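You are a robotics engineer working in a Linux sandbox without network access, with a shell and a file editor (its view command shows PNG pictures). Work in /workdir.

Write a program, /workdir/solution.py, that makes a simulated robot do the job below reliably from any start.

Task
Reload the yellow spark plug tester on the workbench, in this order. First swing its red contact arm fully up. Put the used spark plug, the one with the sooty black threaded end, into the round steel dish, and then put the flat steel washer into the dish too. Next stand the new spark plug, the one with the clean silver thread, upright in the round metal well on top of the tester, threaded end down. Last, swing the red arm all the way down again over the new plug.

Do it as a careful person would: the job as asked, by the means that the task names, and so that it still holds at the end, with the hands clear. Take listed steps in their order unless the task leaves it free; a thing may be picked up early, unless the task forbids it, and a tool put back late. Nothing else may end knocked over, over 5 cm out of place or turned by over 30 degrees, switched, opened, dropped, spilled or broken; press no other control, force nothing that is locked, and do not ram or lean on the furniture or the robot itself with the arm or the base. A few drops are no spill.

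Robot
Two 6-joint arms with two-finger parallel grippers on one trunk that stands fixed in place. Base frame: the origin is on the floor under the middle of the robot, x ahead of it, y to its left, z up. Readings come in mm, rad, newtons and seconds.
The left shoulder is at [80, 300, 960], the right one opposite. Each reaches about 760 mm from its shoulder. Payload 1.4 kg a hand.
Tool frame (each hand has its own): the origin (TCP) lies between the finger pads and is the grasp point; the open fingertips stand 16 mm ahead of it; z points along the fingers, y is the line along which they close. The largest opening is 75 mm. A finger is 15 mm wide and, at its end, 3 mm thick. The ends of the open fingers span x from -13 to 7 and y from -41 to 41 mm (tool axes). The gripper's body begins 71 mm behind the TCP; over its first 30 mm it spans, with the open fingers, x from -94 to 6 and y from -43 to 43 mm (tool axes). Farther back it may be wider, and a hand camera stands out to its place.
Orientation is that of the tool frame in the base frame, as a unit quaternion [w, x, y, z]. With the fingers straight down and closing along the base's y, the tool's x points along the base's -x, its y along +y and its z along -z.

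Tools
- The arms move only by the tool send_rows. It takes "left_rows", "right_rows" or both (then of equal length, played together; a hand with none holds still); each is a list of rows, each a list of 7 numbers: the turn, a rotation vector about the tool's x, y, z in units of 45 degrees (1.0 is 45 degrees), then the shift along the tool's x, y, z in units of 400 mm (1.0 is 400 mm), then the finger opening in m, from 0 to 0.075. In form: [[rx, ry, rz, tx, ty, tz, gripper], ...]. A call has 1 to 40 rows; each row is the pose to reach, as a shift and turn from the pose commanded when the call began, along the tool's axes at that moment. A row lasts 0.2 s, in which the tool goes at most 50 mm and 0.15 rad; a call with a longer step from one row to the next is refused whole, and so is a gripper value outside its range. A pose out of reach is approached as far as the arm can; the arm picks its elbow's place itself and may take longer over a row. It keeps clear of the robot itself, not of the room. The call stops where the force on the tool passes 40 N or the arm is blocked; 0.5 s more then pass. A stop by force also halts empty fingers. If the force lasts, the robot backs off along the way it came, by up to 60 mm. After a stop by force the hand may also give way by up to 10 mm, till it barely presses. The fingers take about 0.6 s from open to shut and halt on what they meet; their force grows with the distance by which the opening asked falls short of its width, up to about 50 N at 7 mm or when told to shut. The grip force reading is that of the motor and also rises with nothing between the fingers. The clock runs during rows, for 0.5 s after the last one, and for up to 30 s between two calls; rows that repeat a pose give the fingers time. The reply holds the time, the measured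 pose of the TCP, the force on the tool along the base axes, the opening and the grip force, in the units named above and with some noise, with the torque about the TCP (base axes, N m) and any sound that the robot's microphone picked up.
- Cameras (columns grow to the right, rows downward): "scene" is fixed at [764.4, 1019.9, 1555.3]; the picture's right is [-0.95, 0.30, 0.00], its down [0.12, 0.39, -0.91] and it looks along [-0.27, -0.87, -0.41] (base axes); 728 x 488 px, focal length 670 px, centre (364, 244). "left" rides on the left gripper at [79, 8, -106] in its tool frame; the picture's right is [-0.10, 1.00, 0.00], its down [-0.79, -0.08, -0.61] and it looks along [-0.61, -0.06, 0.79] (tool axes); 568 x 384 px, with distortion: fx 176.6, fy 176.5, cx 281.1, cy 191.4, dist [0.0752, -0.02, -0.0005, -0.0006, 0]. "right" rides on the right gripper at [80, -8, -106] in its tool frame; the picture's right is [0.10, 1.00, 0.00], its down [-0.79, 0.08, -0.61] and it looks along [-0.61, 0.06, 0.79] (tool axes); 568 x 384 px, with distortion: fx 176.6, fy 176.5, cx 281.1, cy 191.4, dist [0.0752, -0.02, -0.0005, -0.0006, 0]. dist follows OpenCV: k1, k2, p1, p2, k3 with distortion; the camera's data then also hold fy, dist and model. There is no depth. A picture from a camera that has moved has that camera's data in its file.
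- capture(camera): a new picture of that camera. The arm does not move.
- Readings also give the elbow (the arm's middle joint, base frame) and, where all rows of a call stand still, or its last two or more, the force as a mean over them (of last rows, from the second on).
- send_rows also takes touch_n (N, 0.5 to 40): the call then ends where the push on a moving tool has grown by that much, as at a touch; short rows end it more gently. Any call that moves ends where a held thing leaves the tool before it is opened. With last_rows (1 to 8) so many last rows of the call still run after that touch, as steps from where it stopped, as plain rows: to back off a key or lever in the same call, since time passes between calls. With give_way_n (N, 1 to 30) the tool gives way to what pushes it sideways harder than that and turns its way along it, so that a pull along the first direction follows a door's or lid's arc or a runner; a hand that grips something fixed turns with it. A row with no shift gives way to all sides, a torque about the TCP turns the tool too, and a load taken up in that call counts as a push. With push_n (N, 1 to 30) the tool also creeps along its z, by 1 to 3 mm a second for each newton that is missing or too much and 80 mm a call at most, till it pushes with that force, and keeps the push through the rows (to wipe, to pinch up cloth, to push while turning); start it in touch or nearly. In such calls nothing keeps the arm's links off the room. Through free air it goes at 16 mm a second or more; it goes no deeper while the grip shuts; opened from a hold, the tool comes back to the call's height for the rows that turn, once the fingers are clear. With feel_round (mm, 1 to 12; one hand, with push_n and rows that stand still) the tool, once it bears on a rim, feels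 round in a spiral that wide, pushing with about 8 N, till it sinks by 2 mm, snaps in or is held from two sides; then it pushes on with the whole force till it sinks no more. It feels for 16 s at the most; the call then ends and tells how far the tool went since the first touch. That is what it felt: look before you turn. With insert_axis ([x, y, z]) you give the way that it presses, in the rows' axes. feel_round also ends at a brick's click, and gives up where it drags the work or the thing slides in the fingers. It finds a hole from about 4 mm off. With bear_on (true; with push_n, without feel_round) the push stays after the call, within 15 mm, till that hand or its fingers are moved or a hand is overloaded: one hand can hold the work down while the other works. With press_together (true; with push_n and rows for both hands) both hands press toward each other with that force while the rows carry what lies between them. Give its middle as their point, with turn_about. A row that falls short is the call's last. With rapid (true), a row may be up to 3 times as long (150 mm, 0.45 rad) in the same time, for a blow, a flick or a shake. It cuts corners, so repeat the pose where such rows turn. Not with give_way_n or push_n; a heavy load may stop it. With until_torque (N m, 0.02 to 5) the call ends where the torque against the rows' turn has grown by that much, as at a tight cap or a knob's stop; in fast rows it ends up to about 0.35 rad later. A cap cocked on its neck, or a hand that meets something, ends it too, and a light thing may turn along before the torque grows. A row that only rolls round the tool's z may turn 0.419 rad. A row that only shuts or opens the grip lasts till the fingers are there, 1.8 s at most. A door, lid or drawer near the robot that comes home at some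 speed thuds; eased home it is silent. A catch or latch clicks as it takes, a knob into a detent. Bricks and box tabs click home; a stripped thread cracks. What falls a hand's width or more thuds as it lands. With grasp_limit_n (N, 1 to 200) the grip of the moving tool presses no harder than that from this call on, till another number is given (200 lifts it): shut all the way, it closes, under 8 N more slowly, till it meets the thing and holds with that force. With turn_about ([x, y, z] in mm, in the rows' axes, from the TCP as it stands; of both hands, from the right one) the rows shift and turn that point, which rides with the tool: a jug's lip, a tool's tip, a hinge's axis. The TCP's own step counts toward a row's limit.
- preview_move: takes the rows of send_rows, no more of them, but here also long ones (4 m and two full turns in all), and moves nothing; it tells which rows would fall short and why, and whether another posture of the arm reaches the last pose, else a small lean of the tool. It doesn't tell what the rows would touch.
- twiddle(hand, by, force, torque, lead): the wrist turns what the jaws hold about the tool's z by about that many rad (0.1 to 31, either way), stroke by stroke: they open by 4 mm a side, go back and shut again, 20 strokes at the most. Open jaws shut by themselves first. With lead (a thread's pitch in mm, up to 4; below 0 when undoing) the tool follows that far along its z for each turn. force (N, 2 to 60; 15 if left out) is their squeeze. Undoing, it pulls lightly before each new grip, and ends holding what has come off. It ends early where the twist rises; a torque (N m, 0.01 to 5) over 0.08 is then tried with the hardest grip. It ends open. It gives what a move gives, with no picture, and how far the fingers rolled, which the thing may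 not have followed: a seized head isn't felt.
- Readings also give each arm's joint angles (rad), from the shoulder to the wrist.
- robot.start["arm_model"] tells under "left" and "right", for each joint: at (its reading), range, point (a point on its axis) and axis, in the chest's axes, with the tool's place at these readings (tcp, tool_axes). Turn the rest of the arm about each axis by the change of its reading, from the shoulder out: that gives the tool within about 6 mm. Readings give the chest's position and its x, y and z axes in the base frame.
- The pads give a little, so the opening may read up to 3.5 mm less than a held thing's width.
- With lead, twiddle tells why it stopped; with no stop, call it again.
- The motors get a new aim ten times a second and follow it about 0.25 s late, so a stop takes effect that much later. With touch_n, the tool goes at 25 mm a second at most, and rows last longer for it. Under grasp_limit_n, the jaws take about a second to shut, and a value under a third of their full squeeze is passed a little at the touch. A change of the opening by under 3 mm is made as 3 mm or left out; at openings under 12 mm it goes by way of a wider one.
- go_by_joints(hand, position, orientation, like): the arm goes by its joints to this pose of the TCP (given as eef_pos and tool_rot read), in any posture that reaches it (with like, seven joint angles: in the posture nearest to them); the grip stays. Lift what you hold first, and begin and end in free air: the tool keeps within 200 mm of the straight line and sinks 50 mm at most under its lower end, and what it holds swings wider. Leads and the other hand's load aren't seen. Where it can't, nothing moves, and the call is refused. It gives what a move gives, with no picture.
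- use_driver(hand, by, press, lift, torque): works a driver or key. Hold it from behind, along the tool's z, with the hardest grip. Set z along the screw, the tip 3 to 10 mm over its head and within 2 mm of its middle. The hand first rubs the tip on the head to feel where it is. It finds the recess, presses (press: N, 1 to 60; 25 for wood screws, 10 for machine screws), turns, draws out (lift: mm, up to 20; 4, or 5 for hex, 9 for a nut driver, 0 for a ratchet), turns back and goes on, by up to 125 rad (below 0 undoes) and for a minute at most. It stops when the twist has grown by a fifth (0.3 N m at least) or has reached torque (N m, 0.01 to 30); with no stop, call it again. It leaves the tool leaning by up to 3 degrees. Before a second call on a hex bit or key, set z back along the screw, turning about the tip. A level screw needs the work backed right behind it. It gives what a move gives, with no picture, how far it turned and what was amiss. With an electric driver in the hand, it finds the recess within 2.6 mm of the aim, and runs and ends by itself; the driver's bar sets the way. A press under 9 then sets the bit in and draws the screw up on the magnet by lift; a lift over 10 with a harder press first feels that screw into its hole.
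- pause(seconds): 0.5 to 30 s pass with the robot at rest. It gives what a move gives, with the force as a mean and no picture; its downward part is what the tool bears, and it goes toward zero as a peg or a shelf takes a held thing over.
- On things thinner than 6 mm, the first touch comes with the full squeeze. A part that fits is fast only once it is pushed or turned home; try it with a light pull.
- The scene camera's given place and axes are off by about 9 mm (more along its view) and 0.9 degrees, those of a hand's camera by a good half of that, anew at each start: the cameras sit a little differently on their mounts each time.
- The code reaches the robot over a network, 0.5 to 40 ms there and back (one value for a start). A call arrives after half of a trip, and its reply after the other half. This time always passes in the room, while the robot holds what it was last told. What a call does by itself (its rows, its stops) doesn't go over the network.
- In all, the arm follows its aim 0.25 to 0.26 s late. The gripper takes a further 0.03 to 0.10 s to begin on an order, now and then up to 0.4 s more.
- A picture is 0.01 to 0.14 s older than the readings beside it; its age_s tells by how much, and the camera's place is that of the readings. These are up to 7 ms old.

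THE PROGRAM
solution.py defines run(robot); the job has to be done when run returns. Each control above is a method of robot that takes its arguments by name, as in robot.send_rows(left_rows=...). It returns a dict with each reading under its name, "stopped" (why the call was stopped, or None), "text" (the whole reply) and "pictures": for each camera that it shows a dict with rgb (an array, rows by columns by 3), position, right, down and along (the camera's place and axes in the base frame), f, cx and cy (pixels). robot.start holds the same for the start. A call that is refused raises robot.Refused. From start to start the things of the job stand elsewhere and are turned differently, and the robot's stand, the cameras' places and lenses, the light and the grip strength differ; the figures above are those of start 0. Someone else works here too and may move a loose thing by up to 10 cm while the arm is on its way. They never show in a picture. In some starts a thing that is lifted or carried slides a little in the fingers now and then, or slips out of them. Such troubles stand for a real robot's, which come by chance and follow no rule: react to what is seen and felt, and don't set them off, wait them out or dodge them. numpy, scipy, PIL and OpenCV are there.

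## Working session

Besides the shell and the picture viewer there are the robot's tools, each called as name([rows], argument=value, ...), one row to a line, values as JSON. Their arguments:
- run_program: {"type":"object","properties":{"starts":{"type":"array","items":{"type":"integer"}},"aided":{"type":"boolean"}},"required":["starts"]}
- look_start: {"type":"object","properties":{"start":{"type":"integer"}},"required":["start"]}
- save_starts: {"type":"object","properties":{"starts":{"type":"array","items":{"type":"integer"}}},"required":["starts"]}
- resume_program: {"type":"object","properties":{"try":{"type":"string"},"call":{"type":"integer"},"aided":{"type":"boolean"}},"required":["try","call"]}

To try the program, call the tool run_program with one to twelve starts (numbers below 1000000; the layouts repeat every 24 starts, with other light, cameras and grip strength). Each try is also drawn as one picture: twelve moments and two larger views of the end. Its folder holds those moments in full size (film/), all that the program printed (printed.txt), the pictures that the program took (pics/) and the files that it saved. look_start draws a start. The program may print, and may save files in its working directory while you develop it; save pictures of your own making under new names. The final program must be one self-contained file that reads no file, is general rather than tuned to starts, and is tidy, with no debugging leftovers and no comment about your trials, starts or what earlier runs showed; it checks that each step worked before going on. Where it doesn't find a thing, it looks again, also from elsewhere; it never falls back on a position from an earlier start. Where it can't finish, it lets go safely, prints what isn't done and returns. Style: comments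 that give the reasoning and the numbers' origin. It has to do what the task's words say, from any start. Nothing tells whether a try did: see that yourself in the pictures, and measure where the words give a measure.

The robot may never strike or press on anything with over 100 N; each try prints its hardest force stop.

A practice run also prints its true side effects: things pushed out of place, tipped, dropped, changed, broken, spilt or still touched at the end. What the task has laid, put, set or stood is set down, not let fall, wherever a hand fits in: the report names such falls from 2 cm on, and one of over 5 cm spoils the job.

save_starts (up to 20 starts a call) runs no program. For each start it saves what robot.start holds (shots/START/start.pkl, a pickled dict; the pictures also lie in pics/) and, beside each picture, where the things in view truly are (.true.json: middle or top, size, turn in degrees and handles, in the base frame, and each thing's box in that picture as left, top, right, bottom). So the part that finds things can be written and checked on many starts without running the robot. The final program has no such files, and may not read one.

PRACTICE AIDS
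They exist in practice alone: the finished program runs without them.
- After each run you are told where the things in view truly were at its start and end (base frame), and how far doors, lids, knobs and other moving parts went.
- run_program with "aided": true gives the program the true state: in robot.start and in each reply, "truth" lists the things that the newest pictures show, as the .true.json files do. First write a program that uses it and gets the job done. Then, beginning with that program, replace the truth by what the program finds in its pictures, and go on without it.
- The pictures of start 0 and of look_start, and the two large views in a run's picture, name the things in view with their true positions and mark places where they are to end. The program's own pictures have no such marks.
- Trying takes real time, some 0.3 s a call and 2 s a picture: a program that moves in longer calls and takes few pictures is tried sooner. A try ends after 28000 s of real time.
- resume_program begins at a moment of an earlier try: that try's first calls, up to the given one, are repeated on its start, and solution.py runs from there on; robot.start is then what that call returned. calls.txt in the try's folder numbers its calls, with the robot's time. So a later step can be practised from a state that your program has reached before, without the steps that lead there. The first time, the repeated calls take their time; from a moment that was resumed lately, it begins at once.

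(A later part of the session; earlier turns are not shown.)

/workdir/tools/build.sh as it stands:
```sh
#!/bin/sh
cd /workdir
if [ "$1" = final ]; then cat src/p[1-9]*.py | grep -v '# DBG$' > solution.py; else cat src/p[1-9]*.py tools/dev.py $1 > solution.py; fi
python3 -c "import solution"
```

```bash
cd /workdir && wc -l src/* tools/dev.py tools/build.sh && cat src/p7_job*
```

```text
   132 src/p1_base.py
   238 src/p2_view.py
   254 src/p3_arm.py
   128 src/p4_things.py
   345 src/p5_loose.py
   320 src/p6_bench.py
   555 src/p7_job.py
    50 tools/dev.py
     4 tools/build.sh
  2026 total
# ---- The job -----------------------------------------------------------------------------------
HOVER = 55.0        # how far above its work a hand stops to look
KNOB_OPENING = 38.0
KNOB_GRIP = np.array([-3.0, 0.0, 4.0])      # where the knob's middle is held, in the tool frame


def way_up(axes):
    """The steepest way that keeps a thing midway between the fingers, and so in sight."""
    return unit(UP - times(axes[..., 2, 1], axes[..., 1]))


def ways_round(thing, axes):
    """A thing is round, so a grip on it may be turned about its axis. Gives the grip's frames
    in the room, shaped (axis, way, 3, 3), and what each way costs."""
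    if abs(axes[0, 2]) < 0.5:
        # Beyond 45 degrees the upper finger would hardly reach past a lying plug's axis.
        leans = np.arange(-45, 46, 7.5) * DEG
        level = tool_axes(np.arctan2(axes[:, 1], axes[:, 0]) + np.pi, 0.0)
        return level[:, None] @ turn(times(leans, EYE[0])), (leans / (25 * DEG)) ** 2
    azimuths = np.arange(-75, 76, 7.5) * DEG
    frames = tool_axes(azimuths, np.pi / 2 if isinstance(thing, Plug) else 0.0)
    return np.broadcast_to(frames, (len(axes),) + frames.shape), 0.3 * azimuths ** 2


class Job(Bench):
    def __init__(self, robot):
        super().__init__(robot)
        self.spoilt = []    # tool poses at which something went wrong, to be shunned thereafter

    # -- Choosing grips
    def work_poses(self, arm, thing, grip, middles, axes):
        """For each resting pose of a thing, the best tool pose for this grip, and its cost."""
        frames, costs = ways_round(thing, axes)
        turns = frames @ grip.T
        seat = arm.hold[0] if arm.held else thing.seat(grip, turns[0])
        places = middles[:, None] - apply(turns, seat)
        if isinstance(thing, Plug) and not arm.held:    # near the fingertips, it may swing round
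            costs = costs + (np.maximum(seat[:, 2] - 7, 0) / 2) ** 2
        # With open fingers, the hand has to be higher if it leans sideways.
        opening = thing.width + 16 if arm.held else thing.opening
        floor = np.where(np.abs(axes[:, 2]) < 0.5, middles[:, 2] - thing.height, 0)[:, None]
        opened = places + times(np.maximum(floor + tip_depth(turns, opening) - places[..., 2], 0), UP)
        room = np.minimum(joint_room(arm.joints_for(places, turns)),
                          joint_room(arm.joints_for(opened + HOVER * way_up(turns), turns)))
        usable = room > 0.04
        costs = np.where(usable, costs + (np.maximum(0.14 - room, 0) / 0.05) ** 2, np.inf)
        if usable.any():
            # Lifted off what it stands on, the hand must be free and should have room to spare.
            low, high = (self.clearance(arm, opened[usable] + lift * UP, turns[usable], opening,
                                        (thing, self.other(arm))) for lift in (4, 12))
            costs[usable] += np.where(low > 2.5, (np.maximum(11 - high, 0) / 2.5) ** 2, np.inf)
        for place, turned in self.spoilt:
            costs += 6 * np.exp(-(norm(places - place) / 25) ** 2
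                                - ((turns - turned) ** 2).sum((-2, -1)) / 0.2)
        best = np.arange(len(middles)), costs.argmin(1)
        return costs[best], places[best], turns[best]

    def best_pose(self, arm, thing, grip, middles, axes, extra=0.0):
        costs, places, turns = self.work_poses(arm, thing, grip, np.atleast_2d(middles),
                                               np.atleast_2d(axes))
        best = (costs + extra).argmin()
        if np.isinf(costs[best]):
            raise Failed(f"the {arm.name} hand can't get there with the {thing.name}")
        dbg('pose', arm.name, 'cost', costs[best], places[best], 'z', turns[best][:, 2] * 10, 'lean', np.arcsin(turns[best][2, 1]) / DEG, 'room', joint_room(arm.joints_for(places[best], turns[best])))  # DBG
        return places[best], turns[best]

    def resting_poses(self, thing, points, yaw_step):
        """A thing lying on each of these points, a plug in all directions: middles, axes and
        the points of its rims."""
        axes = thing.lying_axes(yaw_step)
        rims = np.array([thing.rims(0, axis) for axis in axes])
        at, turned = combinations(range(len(points)), range(len(axes)))
        middles = points[at] + thing.height * UP
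        return middles, axes[turned], middles[:, None] + rims[turned]

    def places_in_dish(self, thing):
        """Resting poses on the dish's floor, clear of what lies there, and their costs. They
        are in its near half, as the machines at the back of the bench may overhang the other."""
        points = level_grid(self.dish.place - [24, 0, 0], (12, 36), 12, DISH_FLOOR).reshape(-1, 3)
        middles, axes, rims = self.resting_poses(thing, points, 30)
        room = DISH_FLOOR_RADIUS - norm((rims - self.dish.place)[..., :2]).max(1)
        if thing is self.washer:
            room = np.minimum(room, self.used_plug.distance(rims).min(1) - 4)
            extra = 0
        else:   # to one side, which leaves the other free for the washer
            aside = (rims - self.dish.place)[..., 1]
            extra = np.minimum(aside.max(1), -aside.min(1)) / 6
        costs = extra + (np.maximum(12 - room, 0) / 6) ** 2 + (middles - self.dish.place)[:, 0] / 24
        return middles[room > 3], axes[room > 3], costs[room > 3]

    def places_in_well(self, thing):
        return self.tester.world(WELL + PLUG_HALF * UP)[None], -UP[None], np.zeros(1)

    def places_on_bench(self, thing):
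        """Resting poses on bare wood, well away from the bench's edge and from everything."""
        points = level_grid((540, 0), (60, 280), 20, BENCH)[:, ::3].reshape(-1, 3)
        room = np.min([on_map(self.bare_room, points) - 10] + [
            other.distance(points) for other in self.things if other.known and other is not thing], 0)
        costs = (np.maximum(70 - room, 0) / 20) ** 2 + norm(points - thing.place) / 150
        chosen = [i for i in np.argsort(costs) if room[i] > 40][:14]
        middles, axes, _ = self.resting_poses(thing, points[chosen], 22.5)
        return middles, axes, np.repeat(costs[chosen], len(middles) // max(len(chosen), 1))

    def plan(self, thing, goal):
        """Arm and grip with which to take a thing. Where no grip suits both its place and the
        goal, also a resting pose on the bench from which another grip leads on. None if no
        hand can take it where it lies."""
        *stops, stop_costs = self.places_on_bench(thing)
        *ends, end_costs = goal
        choices, first, between, last = [], [], [], []
        for arm in self.arms:
            for grip, cost in thing.grips:
                costs = self.work_poses(arm, thing, grip, np.r_[[thing.place], stops[0]],
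                                        np.r_[[thing.axis], stops[1]])[0]
                choices.append((arm, grip))
                first.append(cost + costs[0])
                between.append(costs[1:])
                last.append(cost + (self.work_poses(arm, thing, grip, *ends)[0] + end_costs).min())
        first, between, last = np.array(first), np.array(between).T, np.array(last)
        if first.min() == np.inf:
            return None
        direct = first + last
        # Laying it down and taking it again is one more chance of a mishap, which costs extra.
        relayed = (first + between).min(1) + (between + last).min(1) + stop_costs + 6
        dbg('plan', thing.name, 'first', first.min(), 'last', last.min(), 'direct', direct.min(), 'relayed', relayed.min(initial=np.inf))  # DBG
        if direct.min() <= relayed.min(initial=1e3):
            return *choices[direct.argmin()], None
        if relayed.min(initial=np.inf) == np.inf:
            raise Failed(f"no hand can bring the {thing.name} there")
        stop = relayed.argmin()
        dbg('stop', stops[0][stop], stops[1][stop])  # DBG
        return *choices[(first + between[stop]).argmin()], (stops[0][stop], stops[1][stop])

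    # -- Taking and laying down
    def floor_under(self, point):
        if self.dish.known and self.dish.covers(point):
            return DISH_FLOOR
        return CASE_TOP if self.tester.covers(point) else BENCH

    @staticmethod
    def standing_on(floor, place, axes, opening):
        """The tool's place over or under the given one at which its lower tip is on the floor."""
        return place * [1, 1, 0] + times(floor + tip_depth(axes, opening), UP)

    @staticmethod
    def press_down(arm, height, pushes):
        """Let the hand bear on what is expected at this height. The force readings are too
        coarse to tell that it does; instead, a growing push no longer lowers the soft arm.
        Gives how much too high the hand stays, and the push."""
        for push in pushes:
            before = arm.pose[0][2] - height
            arm.follow(arm.aim, push=push)
            above = arm.pose[0][2] - height
            dbg('  down', push, before, above, (arm.pose[0] - arm.pose_at(arm.aim)[0])[:2])  # DBG
            if above < -3 or (above < 2 and before - above < 0.7 and push > pushes[0]):
                break
        return above, push

    def touch_down(self, arm, place, axes):
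        """Come to a pose in which the hand or its load bears on something below."""
        arm.go_straight(place + 20 * way_up(axes), axes, 8)
        for height in (12, 9, 7):       # each move makes up for the miss of the one before
            arm.go_straight(place + height * way_up(axes), axes, 4)
            if norm((arm.pose[0] - arm.pose_at(arm.aim)[0])[:2]) < 2:
                break
        arm.go_straight(place, axes, 3, push=0)
        return self.press_down(arm, place[2], (0.7, 1.4, 2.2, 3.0))

    @staticmethod
    def check_hold(arm, thing):
        """The opening reads some mm less than what is held, most so at the fingertips."""
        if not -6 < arm.opening - thing.width < 3:
            raise Failed(f"the {thing.name} isn't properly in the fingers")

    def has_moved(self, thing, view):
        """How far a thing's ends are from where they were taken to be, or None if unseen."""
        place, axis = thing.place, thing.axis
        if not self.spot(thing, [view]) and not thing.is_still_in(view):
            return None
        return norm(thing.place - place) + 20 * norm(thing.axis - axis)

    def take(self, arm, thing, grip):
        """Take a lying thing and lift it. It is looked at from above and again from between the
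        open fingers, as someone may shift it in the meantime."""
        floor = self.floor_under(thing.place)
        dbg('take', thing.name, arm.name, 'grip', np.arcsin(grip[0, 2]) / DEG, grip[1, 1])  # DBG
        place, axes = self.best_pose(arm, thing, grip, thing.place, thing.axis)
        self.spoilt.append((place, axes))       # till the thing is safely lifted
        place = self.standing_on(floor, place, axes, thing.opening)
        self.travel(arm, place + HOVER * way_up(axes), axes, thing.opening)
        moved = self.has_moved(thing, self.look(arm))
        if moved is None or moved > 8:
            thing.known = moved is not None
            raise Failed(f"the {thing.name} isn't where it was")
        place = self.standing_on(floor, thing.place - axes @ thing.seat(grip, axes), axes,
                                 thing.opening)
        above, push = self.touch_down(arm, place, axes)
        if (self.has_moved(thing, self.look(arm)) or 0) > 5 or above > 3.5:
            raise Failed(f"the fingers didn't come down beside the {thing.name}")
        # A leaning hand sinks as it closes, so that its lower tip stays on the floor.
        openings, push = np.arange(thing.opening, thing.width + 2, -4), min(push + 1, 3)
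        arm.trace(self.standing_on(floor, place, axes, openings - 4), axes, openings=openings,
                  push=push, grasp_limit_n=thing.squeeze)
        dbg('  closing', arm.pose[0] - self.standing_on(floor, place, axes, thing.width), turn_vector(arm.pose[1].T @ axes) / DEG)  # DBG
        arm.set_opening(0, push)
        self.check_hold(arm, thing)
        place, axes = arm.pose
        arm.held, arm.grip = thing, grip
        arm.hold = thing.seat(grip, axes), grip[:, 2 if thing is self.washer else 0]
        dbg('closed', arm.opening, 'seat', arm.hold[0], 'seen', (thing.place - place) @ axes, 'tip', place[2] - tip_depth(axes, thing.width) - floor)  # DBG
        arm.go_straight(place + 30 * way_up(axes), axes, 5)
        self.check_hold(arm, thing)
        self.spoilt.pop()

    def roll_down(self, arm, place, axes, gap):
        """Lay a plug flat that hangs thread down and keeps the hand this much too high: the
        thread's end, 40 mm from the grip, is set on its place, and the grip swings down round it."""
        tilts = np.linspace(np.arcsin(min((gap + 6) / 40, 1)), 0, 12)
        arc = place + 40 * (times(1 - np.cos(tilts), axes @ arm.grip[:, 0])
                            + times(np.sin(tilts), UP))
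        arm.go_straight(place + (gap + 10) * UP, axes, 5)
        arm.go_straight(arc[0] + 4 * UP, axes, 5)
        arm.trace(arc, axes, push=1)
        return self.press_down(arm, place[2], (1.5, 3, 4.5))[0]

    def lay_down(self, arm, place, axes, most=16):
        """Lower the held thing from above this pose till it or a fingertip bears, and let go
        unless the fingertips are then too high above the floor."""
        thing = arm.held
        floor = self.floor_under(place + axes @ arm.hold[0])
        place = self.standing_on(floor, place, axes, thing.width)
        gap = max(0, -(thing.rims(*arm.hold) @ axes[2]).min() - 1 - tip_depth(axes, thing.width))
        gap += self.touch_down(arm, place + gap * UP, axes)[0]
        if gap > 12 and isinstance(thing, Plug):
            dbg('roll', gap)  # DBG
            gap = self.roll_down(arm, place, axes, gap)
        dbg('let go at', gap)  # DBG
        if gap > most:
            self.spoilt.append((place, axes))
            raise Failed(f"something is in the way of the {thing.name}")
        # Without the push, the fingers don't drag the dish along as they part.
        openings = thing.width + np.array([-8, -8, 0, 4, 8, 12, 16])
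        arm.held = None
        arm.trace(self.standing_on(floor + gap, place, axes, np.maximum(openings, thing.width)),
                  axes, openings=openings, push=0)
        thing.place = np.r_[thing.place[:2], floor + thing.height]
        thing.axis = UP if thing is self.washer else axes @ arm.grip[:, 0]
        place = self.standing_on(floor, place, axes, openings[-1])
        arm.go_straight(place + HOVER * way_up(axes), axes, 6)

    def lay_on_bench(self, arm, *resting):
        """Only the thing itself can hold the hand up over bare wood, so it is let go anyway."""
        place, axes = self.best_pose(arm, arm.held, arm.grip, *resting)
< truncated lines 265-282 >
...    if np.isinf(merit):
            return False
        dbg('drag', thing.name, arm.name, shift, 'z', axes[:, 2] * 10, 'y', axes[:, 1] * 10)  # DBG
        self.park(self.other(arm))
        self.travel(arm, place + 30 * UP, axes, 0)
        self.look(arm)
        self.touch_down(arm, place, axes)
        arm.go_straight(place + shift, axes, 3, push=2.5)
        arm.go_straight(place + shift + 30 * UP, axes, 6)
        thing.place = thing.place + shift
        self.find(thing)
        return True

    def drag_free(self, thing):
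        """Drag a thing that is too far off or hemmed in to where it can be taken."""
        drags = [(touch, length * way) for way, touch in thing.drags() for length in (30, 55, 80)]
        shifts = np.array([shift for _, shift in drags])
        ends, axes = thing.place + shifts, np.broadcast_to(thing.axis, shifts.shape)
        costs = norm(shifts) / 40 + np.min([cost + self.work_poses(arm, thing, grip, ends, axes)[0]
                                            for arm in self.arms for grip, cost in thing.grips], 0)
        rims = thing.rims(thing.place + 3 * UP, thing.axis)
        room = self.distance(rims + np.linspace(0, shifts, 20)[:, :, None], (thing, *self.arms)).min(-1)
        stays_up = (self.tester.covers(ends, -20) if self.tester.covers(thing.place)
                    else on_map(self.bare_room, ends) > 25)
        usable = np.isfinite(costs) & stays_up & (room.min(0) > np.minimum(room[0], 2) - 1)
        if not any(usable[i] and self.drag(thing, *drags[i]) for i in np.argsort(costs)):
            thing.known = False     # it may have been mistaken
            raise Failed(f"no hand can get at the {thing.name}")

    def fetch(self, thing, places):
        """Get a thing into a hand in such a way that it can be put on one of the places."""
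        for _ in range(4):
            if not thing.known:
                self.find(thing)
            plan = self.plan(thing, places(thing))
            if plan is None:
                self.drag_free(thing)
                continue
            arm, grip, stop = plan
            self.park(self.other(arm))
            self.take(arm, thing, grip)
            if stop is None:
                return arm
            self.lay_on_bench(arm, *stop)
            arm.set_opening(thing.opening + 10)
            if not self.spot(thing, [self.look(arm)]):
                self.find(thing)
        raise Failed(f"the {thing.name} doesn't come to lie as it should")

    def put_in_dish(self, thing):
        for sought in (self.dish, thing):
            if not sought.known:
                self.find(sought)
        if self.is_in_dish(thing):
            return
        arm = self.fetch(thing, self.places_in_dish)
        for _ in range(4):      # till the dish is seen to stand where the hand expects it
            place, axes = self.best_pose(arm, thing, arm.grip, *self.places_in_dish(thing))
            self.travel(arm, place + 44 * way_up(axes), axes)       # little higher than the rim
            before = self.dish.place
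            moved = self.has_moved(self.dish, self.look(arm))
            self.dish.known = moved is not None
            if not self.dish.known or moved < 9:
                break
        if not self.dish.known or moved >= 9:
            raise Failed("the dish isn't where it was")
        self.lay_down(arm, place + self.dish.place - before, axes)
        arm.set_opening(OPEN - 15)
        # It was let go on the floor of the dish. Unless it is seen there, that counts only if
        # the dish hasn't moved meanwhile.
        view = self.look(arm)
        moved = self.has_moved(self.dish, view)
        self.dish.known = moved is not None
        thing.known = self.dish.known and (self.spot(thing, [view]) or moved < 12)
        if not self.is_in_dish(thing):
            raise Failed(f"the {thing.name} isn't seen in the dish")

    # -- The well
    def measure_hold(self, arm):
        """Correct the held plug's pose in the fingers from the pictures of both hands."""
        views = [self.look(hand).without(self.tester.bodies()[2:3]) for hand in self.arms]
        place, axes = arm.pose
        score, hold, swing = arm.held.hold_in(views, place, axes, arm.hold)
        dbg('hold', np.r_[(hold[0] - arm.hold[0])[0], swing / DEG, (hold[0] - arm.hold[0])[2]], score, 'off', LOG.off(self, arm.held, place + axes @ hold[0]), 'tilt', np.arccos(-(axes @ hold[1])[2]) / DEG)  # DBG
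        if score < 0.24:    # wrong poses reach 0.2, right ones about 0.4
            raise Failed(f"the {arm.held.name} isn't seen as it should sit in the fingers")
        arm.hold, arm.grip = hold, turn(swing * EYE[1]) @ arm.grip

    def insert(self, arm):
        """Put the held plug into the well while the other hand watches from the side."""
        def pose():
            return self.best_pose(arm, plug, arm.grip, *self.places_in_well(plug))

        plug, helper = arm.held, self.other(arm)
        place, axes = pose()
        # It is first looked at a little short of the well, where it can't hit the post.
        self.travel(arm, place + (WELL_DEPTH + 20) * UP - 16 * axes[:, 2], axes)
        side = axes[:, 1] * np.sign(axes[:, 1] @ (helper.foot - place))
        self.watch(helper, ball(place + 22 * UP, 45), side + 0.5 * UP)
        for _ in range(3):
            for gap in (20, 8):
                self.measure_hold(arm)
                place, axes = pose()
                arm.go_straight(place + (WELL_DEPTH + gap - 10) * UP, axes, 4)
            arm.go_straight(place, axes, 2.5, push=0)
            # Each of its shoulders may catch on the rim, and drops in as the hand circles.
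            angles = np.arange(1, 25) * 30 * DEG
            circling = times(np.minimum(np.minimum(angles, angles[-1] - angles) / 2, 1),
                             heading(angles))
            for radius, enough in ((2.5, 2), (4, 5), (5.5, 9)):
                dbg('circle', radius, arm.pose[0] - place)  # DBG
                if arm.pose[0][2] - place[2] > enough:
                    arm.trace(place + radius * circling, axes, push=1.5)
            if arm.pose[0][2] - place[2] < 9:
                break
            arm.go_straight(place + (WELL_DEPTH + 20) * UP, axes, 4)
        else:
            raise Failed("the new plug doesn't go into the well")
        # Its seat is tight for the last 4 mm. The readings also sink by 0.3 mm per N of push.
        for push in (2.5, 5, 8, 11, 14, 17, 20):
            arm.follow(arm.aim, push=push)
            self.look(helper); dbg('press', push, arm.pose[0][2] - place[2] + 0.3 * push, 'true', LOG.truth.get('new spark plug', {}).get('centre', [0])[-1])  # DBG
            if arm.pose[0][2] + 0.3 * push < place[2] and push > 6:
                break
        arm.held = None
        arm.follow([arm.aim] * 9, [0, 0, 0, 0, 13, 17, 22, 30, 40], push=0)
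        arm.go_straight(place - 45 * axes[:, 2], axes, 6)
        self.park(arm)

    def is_in_well(self, plug):
        """If the plug was last known to hang thread down over the tester, look whether it now
        stands in the well; from the well's end of the case, it has paint behind it."""
        if plug.axis[2] > -0.8 or not self.tester.covers(plug.place):
            return False
        plug.place, plug.known = self.places_in_well(plug)[0][0], True      # to keep clear of it
        arm = self.arms_along_tester()[0]
        self.park(self.other(arm))
        # One picture can't tell it from a plug that leans behind the well.
        verdicts = []
        for direction in ([1, 0.15, 1.1], [1, -0.55, 1.3], [1, -0.2, 1.1], [1, -0.9, 1.6]):
            view = self.watch(arm, ball(plug.place, 35), self.tester.axes @ direction)
            verdicts.append(self.tester.has_plug_in(view))
            if 2 in (verdicts.count(True), verdicts.count(False)):
                break
        plug.known = verdicts.count(True) > verdicts.count(False)
        dbg('in well', verdicts, LOG.off(self, plug, plug.place))  # DBG
        return plug.known

    def stand_in_well(self):
        if not self.is_in_well(self.new_plug):
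            self.insert(self.fetch(self.new_plug, self.places_in_well))
            if not self.is_in_well(self.new_plug):
                raise Failed("the new plug isn't seen in the well")

    # -- The lever
    def knob_poses(self, arm, angles):
        """Tool poses that hold the knob at these angles, and the least room of the joints. The
        pads close along the hinge, so the knob can turn between them."""
        azimuth = self.tester.yaw + np.pi / 2
        down, up = combinations(np.arange(50, 81, 5) * DEG, np.arange(60, 96, 5) * DEG)
        axes = tool_axes(azimuth, down[:, None] + np.outer(up - down, angles / LEVER_UP))
        places = self.tester.on_lever(angles) - axes @ KNOB_GRIP
        room = np.minimum(joint_room(arm.joints_for(places, axes)),
                          joint_room(arm.joints_for(places - 45 * axes[..., 2], axes))).min(1)
        best = (np.minimum(room, 0.09) - 0.03 * np.abs(up - down) - 0.06 * np.abs(down - 1.1)).argmax()
        dbg('knob', arm.name, down[best] / DEG, up[best] / DEG, room[best])  # DBG
        return places[best], axes[best], room[best]

    def swing_lever(self, goal):
        # The swing eases in and out. It ends a degree short, since the arm is stiff along its
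        # reach and would shove the light tester if it went past the upper stop.
        tester = self.tester
        shares = (1 - np.cos(np.linspace(0, np.pi, 38))) / 2
        angles = tester.lever + shares * (goal - DEG - tester.lever)
        arm, (places, axes, room) = max(((arm, self.knob_poses(arm, angles)) for arm in self.arms),
                                        key=lambda choice: choice[1][2])
        if room < 0:
            raise Failed("the red arm is out of reach")
        self.park(self.other(arm))
        self.travel(arm, places[0] - 45 * axes[0, :, 2], axes[0], KNOB_OPENING)
        self.look(arm)
        if self.tester is not tester:
            raise Failed("the tester isn't where it was")
        for short in (15, 0):
            arm.go_straight(places[0] - short * axes[0, :, 2], axes[0], 6)
        arm.set_opening(0, grasp_limit_n=10)
        arm.set_opening(0)
        dbg('knob grip', arm.opening, arm.pose[0] - places[0])  # DBG
        if not 2 * KNOB_RADIUS - 4.5 < arm.opening < 2 * KNOB_RADIUS + 3:
            raise Failed("the fingers missed the red arm's knob")
        arm.trace(places, axes, push=0)
        if goal == LEVER_DOWN:      # against the catch and the pads' friction on the knob
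            harder = 2 if tester.lever < 25 * DEG else 1        # it was pressed in vain before
            self.press_down(arm, places[-1, 2] - 2, harder * np.array([1.5, 3, 5, 7.5, 10]))
        dbg('swung', arm.opening, arm.pose[0] - places[-1])  # DBG
        arm.follow([arm.aim] * 4, [0, 0, 0, KNOB_OPENING], push=0)
        arm.go_straight(places[-1] - 45 * axes[-1, :, 2], axes[-1], 8)
        self.tester.lever = goal
        self.park(arm)
        if abs(self.measure_lever() - goal) > 7 * DEG:
            raise Failed("the red arm isn't at its stop")

    def measure_lever(self):
        """Look at the lever, and at the tester too, as that may have slid under the hand."""
        directions = [[0.8, -0.7, 0.7], [-0.8, -0.7, 0.7], [1, 0, 0.6], [-1, -0.2, 1]]
        for arm, direction in zip(2 * self.arms_along_tester(), directions):
            tester = self.tester
            points = np.r_[tester.bodies()[0], tester.on_lever(tester.lever, np.arange(0, 91, 15))]
            self.park(self.other(arm))
            view = self.watch(arm, points, tester.axes @ direction, touched=True)
            angle = self.tester.lever_in(view)
            dbg('lever seen', angle and angle / DEG, LOG.truth.get('tester contact arm', {}).get('now'))  # DBG
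            if angle is not None:
                self.tester.lever = np.clip(angle, LEVER_DOWN, LEVER_UP)
                return self.tester.lever
        raise Failed("the red arm isn't to be seen")

    # -- Mishaps
    def back_off(self, arm):
        """Leave close quarters by the way that has the most room."""
        place, axes = arm.pose
        if self.clearance(arm, place, axes, arm.opening) > 20:
            return
        ways = unit([UP, UP - axes[:, 2], -axes[:, 2], UP - EYE[0]])
        places = place + np.arange(10, 51, 10)[:, None, None] * ways
        room = self.clearance(arm, places, axes, arm.opening).clip(None, 20).sum(0)
        reachable = joint_room(arm.joints_for(places, axes)).min(0) > -0.03
        arm.trace(places[:, np.where(reachable, room, -np.inf).argmax()], axes)

    def put_back(self, arm):
        """Lay what a hand holds on the bench. A plug may have turned so far in the fingers that
        no pose lays it flat; then the nearest grip that works stands in, and one end lands first."""
        thing = arm.held
        *resting, extra = self.places_on_bench(thing)
        self.park(self.other(arm))
        arm.grip = min([arm.grip] + [grip for grip, _ in thing.grips], key=lambda grip: (
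            30 * norm(turn_vector(grip.T @ arm.grip))
            + (self.work_poses(arm, thing, grip, *resting)[0] + extra).min(initial=np.inf)))
        self.lay_on_bench(arm, *resting, extra)
        thing.known = False

    def recover(self):
        """Free both hands after a mishap."""
        for arm in self.arms:
            if arm.held:
                arm.set_opening(0)
            if not arm.held and arm.asked_opening < 25:
                arm.set_opening(arm.opening + 22)
            self.back_off(arm)
        for arm in self.arms:
            if arm.held:
                self.put_back(arm)

    def finish(self):
        self.recover()
        for arm in self.arms:
            self.park(arm)

    def manages(self, name, step, tries=10):
        """Do a step, anew after each mishap; tells whether it came to its end."""
        for done_before in range(tries):
            try:
                if done_before:
                    self.recover()
                step()
                return True
            except Failed as trouble:
                print(f"Trying to {name}: {trouble}.")
        return False


def run(robot):
    job = Job(robot)
    steps = [("look the bench over", job.survey),
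             ("swing the red arm up", lambda: job.swing_lever(LEVER_UP)),
             ("put the used plug into the dish", lambda: job.put_in_dish(job.used_plug)),
             ("put the washer into the dish", lambda: job.put_in_dish(job.washer)),
             ("stand the new plug in the well", job.stand_in_well),
             ("swing the red arm down", lambda: job.swing_lever(LEVER_DOWN))]
    while steps and job.manages(*steps[0]):
        steps.pop(0)
    left_over = [name for name, _ in steps]
    if not job.manages("get the hands clear", job.finish):
        left_over.append("get the hands clear")
    print("Not done: " + ", ".join(left_over) + "." if left_over else "The tester is reloaded.")
```

```bash
cd /workdir && sed -n 260,284p src/p7_job.py && cat src/p3_arm.py && cat tools/dev.py tools/build.sh && ls tools
```

```text
        touches = np.r_[touches, touches[[0, -1]] + 30 * UP][:, None]
        options = []
        for arm in self.arms:
            aside = np.arctan2(*(touch - arm.foot)[1::-1])
            axes = tool_axes(*self.random.uniform([aside - 1, 0, -2], [aside + 1, 1.1, 2], (1500, 3)).T)
            places = self.standing_on(touches[..., 2], touches - axes @ SHUT_TIPS, axes, 0)
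            room = self.clearance(arm, places + 10 * UP, axes, 0, (thing, self.other(arm))).min(0)
            usable = (joint_room(arm.joints_for(places, axes)).min(0) > 0.05) & (room > 5)
            merits = np.where(usable, np.minimum(room, 9) / 20 - axes[:, 2, 2], -np.inf)
            options.append((merits.max(), arm, places[0, merits.argmax()], axes[merits.argmax()]))
        merit, arm, place, axes = max(options, key=lambda option: option[0])
        if np.isinf(merit):
            return False
        dbg('drag', thing.name, arm.name, shift, 'z', axes[:, 2] * 10, 'y', axes[:, 1] * 10)  # DBG
        self.park(self.other(arm))
        self.travel(arm, place + 30 * UP, axes, 0)
        self.look(arm)
        self.touch_down(arm, place, axes)
        arm.go_straight(place + shift, axes, 3, push=2.5)
        arm.go_straight(place + shift + 30 * UP, axes, 6)
        thing.place = thing.place + shift
        self.find(thing)
        return True

    def drag_free(self, thing):
# ---- The arms ----------------------------------------------------------------------------------
# From robot.start["arm_model"], with the arm stretched upwards: the axis of each of the six
# joints and the link that follows it. Both arms use the right one's sense of turning here.
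JOINT_AXES = EYE[[2, 1, 1, 1, 0, 2]]
LINKS = np.array([[20, 0, 0], [0, 0, 264], [-60, 0, 245], [0, 0, 74], [0, 0, 0], [44, 0, 166.3]])
UPPER_ARM, FOREARM, FOREARM_BEND = 264.0, np.hypot(60, 245), np.arctan2(60, 245)
# The ranges of the joints; the elbow is kept from stretching, where it would lose a direction.
JOINT_LOW = np.array([-1.5, -1.0, FOREARM_BEND + 0.16, -1.535, -1.45, -2.059])
JOINT_HIGH = np.array([1.5, 2.0, 3.0, 1.535, 1.45, 2.059])
# Friction stops each joint this far short of its command; by the gears' play, the link stays
# a little more behind. Both were measured over many poses.
STICKING = np.array([0.22, 0.7, 0.55, 0.5, 0.28, 0.3]) * DEG
PLAY = np.array([0.15, 0.04, 0.01, 0.01, 0.04, 0.05]) * DEG
SLACK = np.array([0.25, 0.4, 0.35, 0.2, 0.15, 0.4]) * DEG    # not worth reversing a joint for
STIFFNESS = np.array([80, 80, 80, 10, 10, 10]) * 1000.0      # N mm per rad, from their give
# The unknown errors of an arm, and how large each is apt to be.
BASE_SHIFT, BASE_TURN, ZEROS, SAG, MOUNT_SHIFT, MOUNT_TURN = (
    slice(0, 3), slice(3, 6), slice(6, 12), slice(12, 15), slice(15, 18), slice(18, 21))
ERROR_SIZES = np.r_[15, 25, 12, np.array([0.8, 0.8, 2.5, 0.1, 0.4, 0.3, 2.8, 1.4, 2.2]) * DEG,
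                    np.array([0.08, 0.3, 0.12]) * DEG, 6, 6, 6, np.full(3, 0.35 * DEG)]
UNMODELLED = np.diag(np.repeat([0.45, 0.08 * DEG], 3) ** 2)     # what they leave of a camera pose


def forward(joints):
    """Tool pose from the foot of the arm (its first axis, at the shoulder's height)."""
    place, axes = 0.0, EYE
    for i, link in enumerate(LINKS):
        axes = axes @ turn(times(joints[..., i], JOINT_AXES[i]))
        place = place + axes @ link
    return place, axes


def inverse(place, axes):
    """Joints for a tool pose; beyond reach, the elbow's comes out below its range. The last two
    axes meet in a point in the arm's upright plane, which leaves a two-link problem."""
    wrist = place - axes @ LINKS[5]
    azimuth = np.arctan2(wrist[..., 1], wrist[..., 0])
    local = turn(times(-azimuth, UP)) @ axes
    pitch = np.arctan2(local[..., 0, 2], local[..., 2, 2]) % (2 * np.pi)
    out = norm(wrist[..., :2]) - LINKS[0, 0] - LINKS[3, 2] * np.sin(pitch)
    up = wrist[..., 2] - LINKS[3, 2] * np.cos(pitch)
    cosine = (out ** 2 + up ** 2 - UPPER_ARM ** 2 - FOREARM ** 2) / (2 * UPPER_ARM * FOREARM)
    bend = np.arccos(np.clip(cosine, -1, 1))
    shoulder = np.arctan2(out, up) - np.arctan2(FOREARM * np.sin(bend),
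                                                UPPER_ARM + FOREARM * np.cos(bend))
    elbow = bend + FOREARM_BEND
    return np.stack([azimuth, shoulder, elbow, pitch - shoulder - elbow,
                     -np.arcsin(np.clip(local[..., 1, 2], -1, 1)),
                     np.arctan2(local[..., 1, 0], local[..., 1, 1])], -1)


def joint_room(joints):
    """Least distance of a joint from its limits. The nearly stretched elbow turns far for a
    small step of the hand, so its distance counts a quarter."""
    return np.minimum((joints - JOINT_LOW) * [1, 1, 0.25, 1, 1, 1], JOINT_HIGH - joints).min(-1)


def rows_for(change, shift, angle):
    """How many rows a change of pose takes, given the most that one row is to shift and turn."""
    return int(max(norm(change[:3]) / shift, norm(change[3:]) / angle)) + 1


class Arm:
    """One arm: its readings, the model of their errors, and moves to true poses."""

    def __init__(self, robot, name):
        self.robot, self.name = robot, name
        self.side = 1 if name == "left" else -1
        self.foot = np.array([60.0, 300.0 * self.side, 960.0])
        self.forget_errors()
        self.sense = np.zeros(6)    # side of the friction band at which each joint rests, -1 to 1
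        self.sticking = STICKING    # refined after each free move, as is the droop
        self.droop = np.zeros(6)    # command less reading, without the friction's part
        self.held = None            # the thing in the fingers
        self.hold = None            # its middle and axis in the tool frame
        self.grip = None            # see grip_axes
        self.wood = None
        self.read(robot.start)
        self.aim = self.reached = self.command = self.sent = self.joints
        self.asked_opening = min(self.opening, OPEN)
        picture = robot.start["pictures"][name]
        place, axes = forward(self.joints)
        camera = np.array([picture["right"], picture["down"], picture["along"]]).T
        self.given_mount = ((picture["position"] - self.foot - place) @ axes,
                            axes.T @ turn(turn_vector(camera)))

    def read(self, reply):
        """Take over a reply. The joint angles are coarser than the pose, which refines them."""
        q = np.array(reply[self.name + "_joint angles"])
        joints = np.r_[-self.side * q[0], q[1], q[3], q[4], -self.side * (q[5:] - [np.pi / 2, 0])]
        place = reply[self.name + "_eef_pos"] - self.foot
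        axes = Rotation.from_quat(np.roll(reply[self.name + "_tool_rot"], -1)).as_matrix()
        noise = np.repeat([0.1, 1e-3], 3)
        slopes = pose_change(*forward(joints + 7e-4 * np.eye(6)), *forward(joints)) / noise
        miss = pose_change(place, axes, *forward(joints)) / noise
        self.joints = joints + 7e-4 * np.linalg.solve(slopes @ slopes.T + np.eye(6), slopes @ miss)
        self.opening = reply[self.name + "_gripper_width"]
        if self.held:
            place, axes = self.pose
            self.held.place, self.held.axis = place + axes @ self.hold[0], axes @ self.hold[1]

    # -- From readings to true poses and back
    def deflection(self, joints, errors):
        """Link angles less motor angles: wrong zeros, and sag that grows with gravity's lever."""
        pitch = joints[..., 1:4].sum(-1)
        zero = np.zeros_like(pitch)
        reach = 2.6 * np.sin(joints[..., 1]) - 1.5
        lean = np.tanh(5 * np.sin(joints[..., 4]) * np.cos(pitch))
        loads = np.stack([zero, reach, zero, np.sin(pitch), lean, zero], -1)
        sag = errors[..., SAG] + np.array([0.16, 0.25, 0.18]) * DEG
        return errors[..., ZEROS] + loads * sag[..., [0, 0, 0, 1, 2, 2]]

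    def pose_at(self, joints, errors=None):
        errors = self.errors if errors is None else errors
        place, axes = forward(joints + self.deflection(joints, errors))
        base = turn(errors[..., BASE_TURN])
        return self.foot + errors[..., BASE_SHIFT] + apply(base, place), base @ axes

    def joints_for(self, place, axes):
        base = turn(self.errors[BASE_TURN])
        joints = inverse((place - self.foot - self.errors[BASE_SHIFT]) @ base, base.T @ axes)
        return joints - self.deflection(joints - self.errors[ZEROS], self.errors)

    @property
    def links(self):
        """The present joint angles behind the gears' play."""
        return self.joints - PLAY * self.sense

    @property
    def pose(self):
        return self.pose_at(self.links)

    def camera_pose(self, joints, errors):
        """The camera's true pose at these joints; with None for them, in the tool frame."""
        place = self.given_mount[0] + errors[..., MOUNT_SHIFT]
        axes = turn(errors[..., MOUNT_TURN]) @ self.given_mount[1]
        if joints is None:
            return place, axes
        tool_place, tool = self.pose_at(joints, errors)
        return tool_place + apply(tool, place), tool @ axes

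    def camera_slopes(self, joints):
        """The camera's pose and how it changes with each of the errors."""
        pose, steps = self.camera_pose(joints, self.errors), 1e-3 * ERROR_SIZES
        return pose, pose_change(*self.camera_pose(joints, self.errors + np.diag(steps)),
                                 *pose).T / steps

    def camera_spread(self, joints):
        """The camera's pose and its covariance."""
        pose, slopes = self.camera_slopes(joints)
        return pose, slopes @ self.covariance @ slopes.T + 4 * UNMODELLED

    def forget_errors(self):
        self.errors, self.covariance = np.zeros(len(ERROR_SIZES)), np.diag(ERROR_SIZES ** 2)
        self.sightings = []         # fitted camera poses, from which the errors are estimated

    def learn(self, joints, fit):
        """Add a fitted camera pose and estimate the errors anew from all of them."""
        self.sightings.append((joints, fit))
        for _ in range(2):
            total, pull = np.diag(ERROR_SIZES ** -2), -self.errors / ERROR_SIZES ** 2
            for age, (at, (place, axes, matrix, vector)) in enumerate(self.sightings[::-1]):
                pose, slopes = self.camera_slopes(at)
                # What the model leaves out limits what one picture can tell. The newest counts
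                # most, so that the model is best where the hand is at work.
                doubt = UNMODELLED * (1 if at is None else 0.3 + np.sqrt(age))
                soften = slopes.T @ np.linalg.inv(np.eye(6) + matrix @ doubt)
                total += soften @ matrix @ slopes
                pull += soften @ (matrix @ pose_change(place, axes, *pose) + vector)
            self.covariance = np.linalg.inv(total)
            self.errors = self.errors + self.covariance @ pull

    # -- Moving
    def steer(self, aim):
        """Work out the command for one row: every joint is sent as far beyond its aim as
        friction and play will hold it back. A joint jumps when it reverses, so it stays put
        rather than go back by a little, and the wrist makes up for the three large ones."""
        def moving(wanted):
            ahead = wanted - self.reached
            return np.abs(ahead) > np.where(ahead * self.sense < 0, SLACK, 0.04 * DEG)

        wanted = np.r_[np.where(moving(aim), aim, self.reached)[:3], aim[3:]]
        places = forward(np.r_[[aim, wanted], wanted + DEG * np.eye(6)[3:5]])[0]
        wanted[3:5] += DEG * (places[0] - places[1]) @ np.linalg.pinv(places[2:] - places[1])
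        moves = moving(wanted)
        self.sense = np.where(moves, np.sign(wanted - self.reached), self.sense)
        self.aim, self.reached = aim, np.where(moves, wanted, self.reached)
        beyond = wanted + self.droop + (self.sticking + PLAY) * self.sense
        self.command = np.where(moves, beyond, self.command)

    def follow(self, path, openings=None, push=None, **options):
        """Go through these joint angles, a row each or as many as the rows' limits ask for.
        With push (N, 0 too) the hand is taken to be in touch, and presses down that hard."""
        path = np.atleast_2d(path)
        openings = np.broadcast_to(self.asked_opening if openings is None else openings, len(path))
        force = (self.held.weight if self.held else 0) - (push or 0)
        steps = [np.r_[self.sent, 0]]
        for aim, self.asked_opening in zip(path, np.clip(openings, 0, OPEN)):
            self.steer(aim)
            # Merely aiming lower would bend the soft wrist and slide the fingertips forward;
            # so each joint gets just its share of the force.
            levers = (forward(aim + 1e-3 * np.eye(6))[0] - forward(aim)[0])[:, 2] / 1e-3
            last, self.sent = self.sent, np.clip(self.command + force * levers / STIFFNESS,
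                                                 JOINT_LOW - [0, 0, 0.08, 0, 0, 0], JOINT_HIGH)
            count = rows_for(pose_change(*forward(self.sent), *forward(last)), 45, 0.135)
            steps += [np.r_[command, self.asked_opening]
                      for command in np.linspace(last, self.sent, count + 1)[1:]]
        steps = np.array(steps + 2 * steps[-1:])    # the robot's solver needs two more to arrive
        for first in range(0, len(steps) - 1, 40):
            part = steps[first:first + 41]
            places, axes = forward(part[:, :6])
            rows = np.c_[turn_vector(axes[0].T @ axes) / (45 * DEG),
                         (places - places[0]) @ axes[0] / 400, part[:, 6] / 1000]
            try:
                reply = self.robot.send_rows(**{self.name + "_rows": rows[1:].tolist()}, **options)
            except self.robot.Refused as refusal:
                self.aim = self.reached = self.command = self.sent = part[0, :6]
                raise Failed(f"a move of the {self.name} arm was refused: {refusal}") from refusal
            self.read(reply)
            lost = self.held if self.opening < 1.5 else None
            if reply["stopped"] or lost:    # a stop makes the measured pose the commanded one
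                self.sent = self.joints if reply["stopped"] else part[-1, :6]
                self.aim = self.reached = self.command = self.sent
                if lost:
                    lost.known, self.held = False, None
                    raise Failed(f"the {lost.name} slipped out of the fingers")
                raise Failed(f"the {self.name} arm {reply['stopped']}")
        if push is None:
            miss, self.reached = self.reached - self.links, self.links
            LOG.moves.append((self.name, LOG.n, self.command, self.links, self.sense, miss, self.aim))  # DBG
            if np.abs(miss).max() > 1.5 * DEG: dbg('  miss', self.name, miss / DEG, 'droop', self.droop / DEG, 'at', self.links)  # DBG
            self.droop = np.clip(self.droop + 0.3 * miss, -1.2 * DEG, 1.2 * DEG)
            self.sticking = np.clip(self.sticking + 0.2 * miss * self.sense,
                                    0.3 * STICKING, 1.7 * STICKING)

    def trace(self, places, axes, **options):
        """Go through these true tool poses."""
        path = self.joints_for(places, axes)
        if joint_room(path).min() < -0.035:
            raise Failed(f"a pose is out of the {self.name} arm's reach")
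        self.follow(path, **options)

    def go_straight(self, place, axes, step, **options):
        """Go along a straight line from the last aim, step mm a row."""
        start_place, start_axes = self.pose_at(self.aim)
        change = pose_change(place, axes, start_place, start_axes)
        shares = np.linspace(0, 1, rows_for(change, step, 0.08) + 1)[1:, None]
        self.trace(start_place + shares * change[:3], turn(shares * change[3:]) @ start_axes,
                   **options)

    def set_opening(self, opening, push=0, **options):
        self.follow(self.aim, opening, push, **options)




# ---- development wrapper
import pickle as _pickle, time as _time
np.set_printoptions(precision=1, suppress=True, linewidth=220)
_NAMES = {'dish': 'parts dish', 'washer': 'washer', 'used plug': 'sooty spark plug', 'new plug': 'new spark plug'}
class _Log:
    def __init__(s, robot):
        s.r = robot; s.start = robot.start; s.Refused = robot.Refused; s.n = 0
        s.truth = {}; s.note(robot.start); s.views = []; s.moves = []
    def note(s, r):
        for e in r.get('truth') or []: s.truth[e['name']] = e
    def mine(s, job, name):
        t = s.truth.get('spark plug tester'); e = s.truth.get(name)
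        if not t or not e or not job.tester: return None
        return job.tester.world(Tester(np.r_[t['centre'][:2], 900.], t['yaw'] * DEG).local(np.array(e['centre'])))
    def off(s, job, thing, place):
        p = s.mine(job, _NAMES[thing.name])
        return '' if p is None or place is None else f"{place - p} (tilt {s.truth[_NAMES[thing.name]].get('tilt')})"
    def __getattr__(s, name):
        def call(**kw):
            r = getattr(s.r, name)(**kw); s.n += 1; s.note(r); s.last = r
            if r.get('stopped'): dbg('STOPPED', r['stopped'])
            for l in r['text'].split('\n'):
                if 'heard' in l: dbg('SOUND', l)
            return r
        return call
_lines = []; LOG = None
def dbg(*a):
    _lines.append(f'[{LOG.n if LOG else 0}] ' + ' '.join(f'{v:.2f}' if isinstance(v, (float, np.floating)) else ' '.join(str(v).split()) if isinstance(v, np.ndarray) else str(v) for v in a))
_print = print
def print(*a): dbg('PRINT', *a); _print(*a)
_look = Bench.look
def _logged_look(self, arm, *a, **kw):
    v = _look(self, arm, *a, **kw)
    pic = dict(LOG.last['pictures'][arm.name])
    LOG.views.append(dict(n=LOG.n, hand=arm.name, pic=pic, place=v.place, axes=v.axes, unhidden=v.unhidden, wood=arm.wood,
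        tester=self.tester and (self.tester.place, turn_vector(self.tester.axes)[2]), lever=self.tester and self.tester.lever, truth=copy.deepcopy(LOG.truth),
        mine={k: LOG.mine(self, n) for k, n in _NAMES.items()}, things={t.name: (t.place, t.axis, t.known) for t in self.things},
        arms={a.name: (a.pose, a.opening, a.held and a.held.name, a.hold) for a in self.arms}))
    return v
Bench.look = _logged_look
_run = run
def run(robot):
    global LOG
    LOG = _Log(robot); t = _time.process_time(); del _lines[:]
    try: _run(LOG)
    finally:
        dbg('cpu', _time.process_time() - t)
        _pickle.dump(LOG.views, open('views.pkl', 'wb')); _pickle.dump(LOG.moves, open('moves.pkl', 'wb')); open('dbg.txt', 'w').write('\n'.join(_lines) + '\n')
#!/bin/sh
cd /workdir
if [ "$1" = final ]; then cat src/p[1-9]*.py | grep -v '# DBG$' > solution.py; else cat src/p[1-9]*.py tools/dev.py $1 > solution.py; fi
python3 -c "import solution"
brief.sh
build.sh
crop.py
dev.py
e1.py
e2.py
e3.py
e4.py
e5.py
e6.py
ed.py
explib.py
faultA.py
faultH.py
faultP.py
fing.py
first.py
fit0.py
fr.py
fr2.py
fr3.py
gen3.py
grips.py
handshape.py
hold.py
hold2.py
indish.py
inwell.py
kin.py
log.sh
mkviews.py
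mont.py
ortho.py
plans.py
poses3.py
reach.py
reg.py
reg2.py
show.py
summ.py
track.py
v2.py
v3.py
v4.py
v5.py
vlib.py
wedge.py
```

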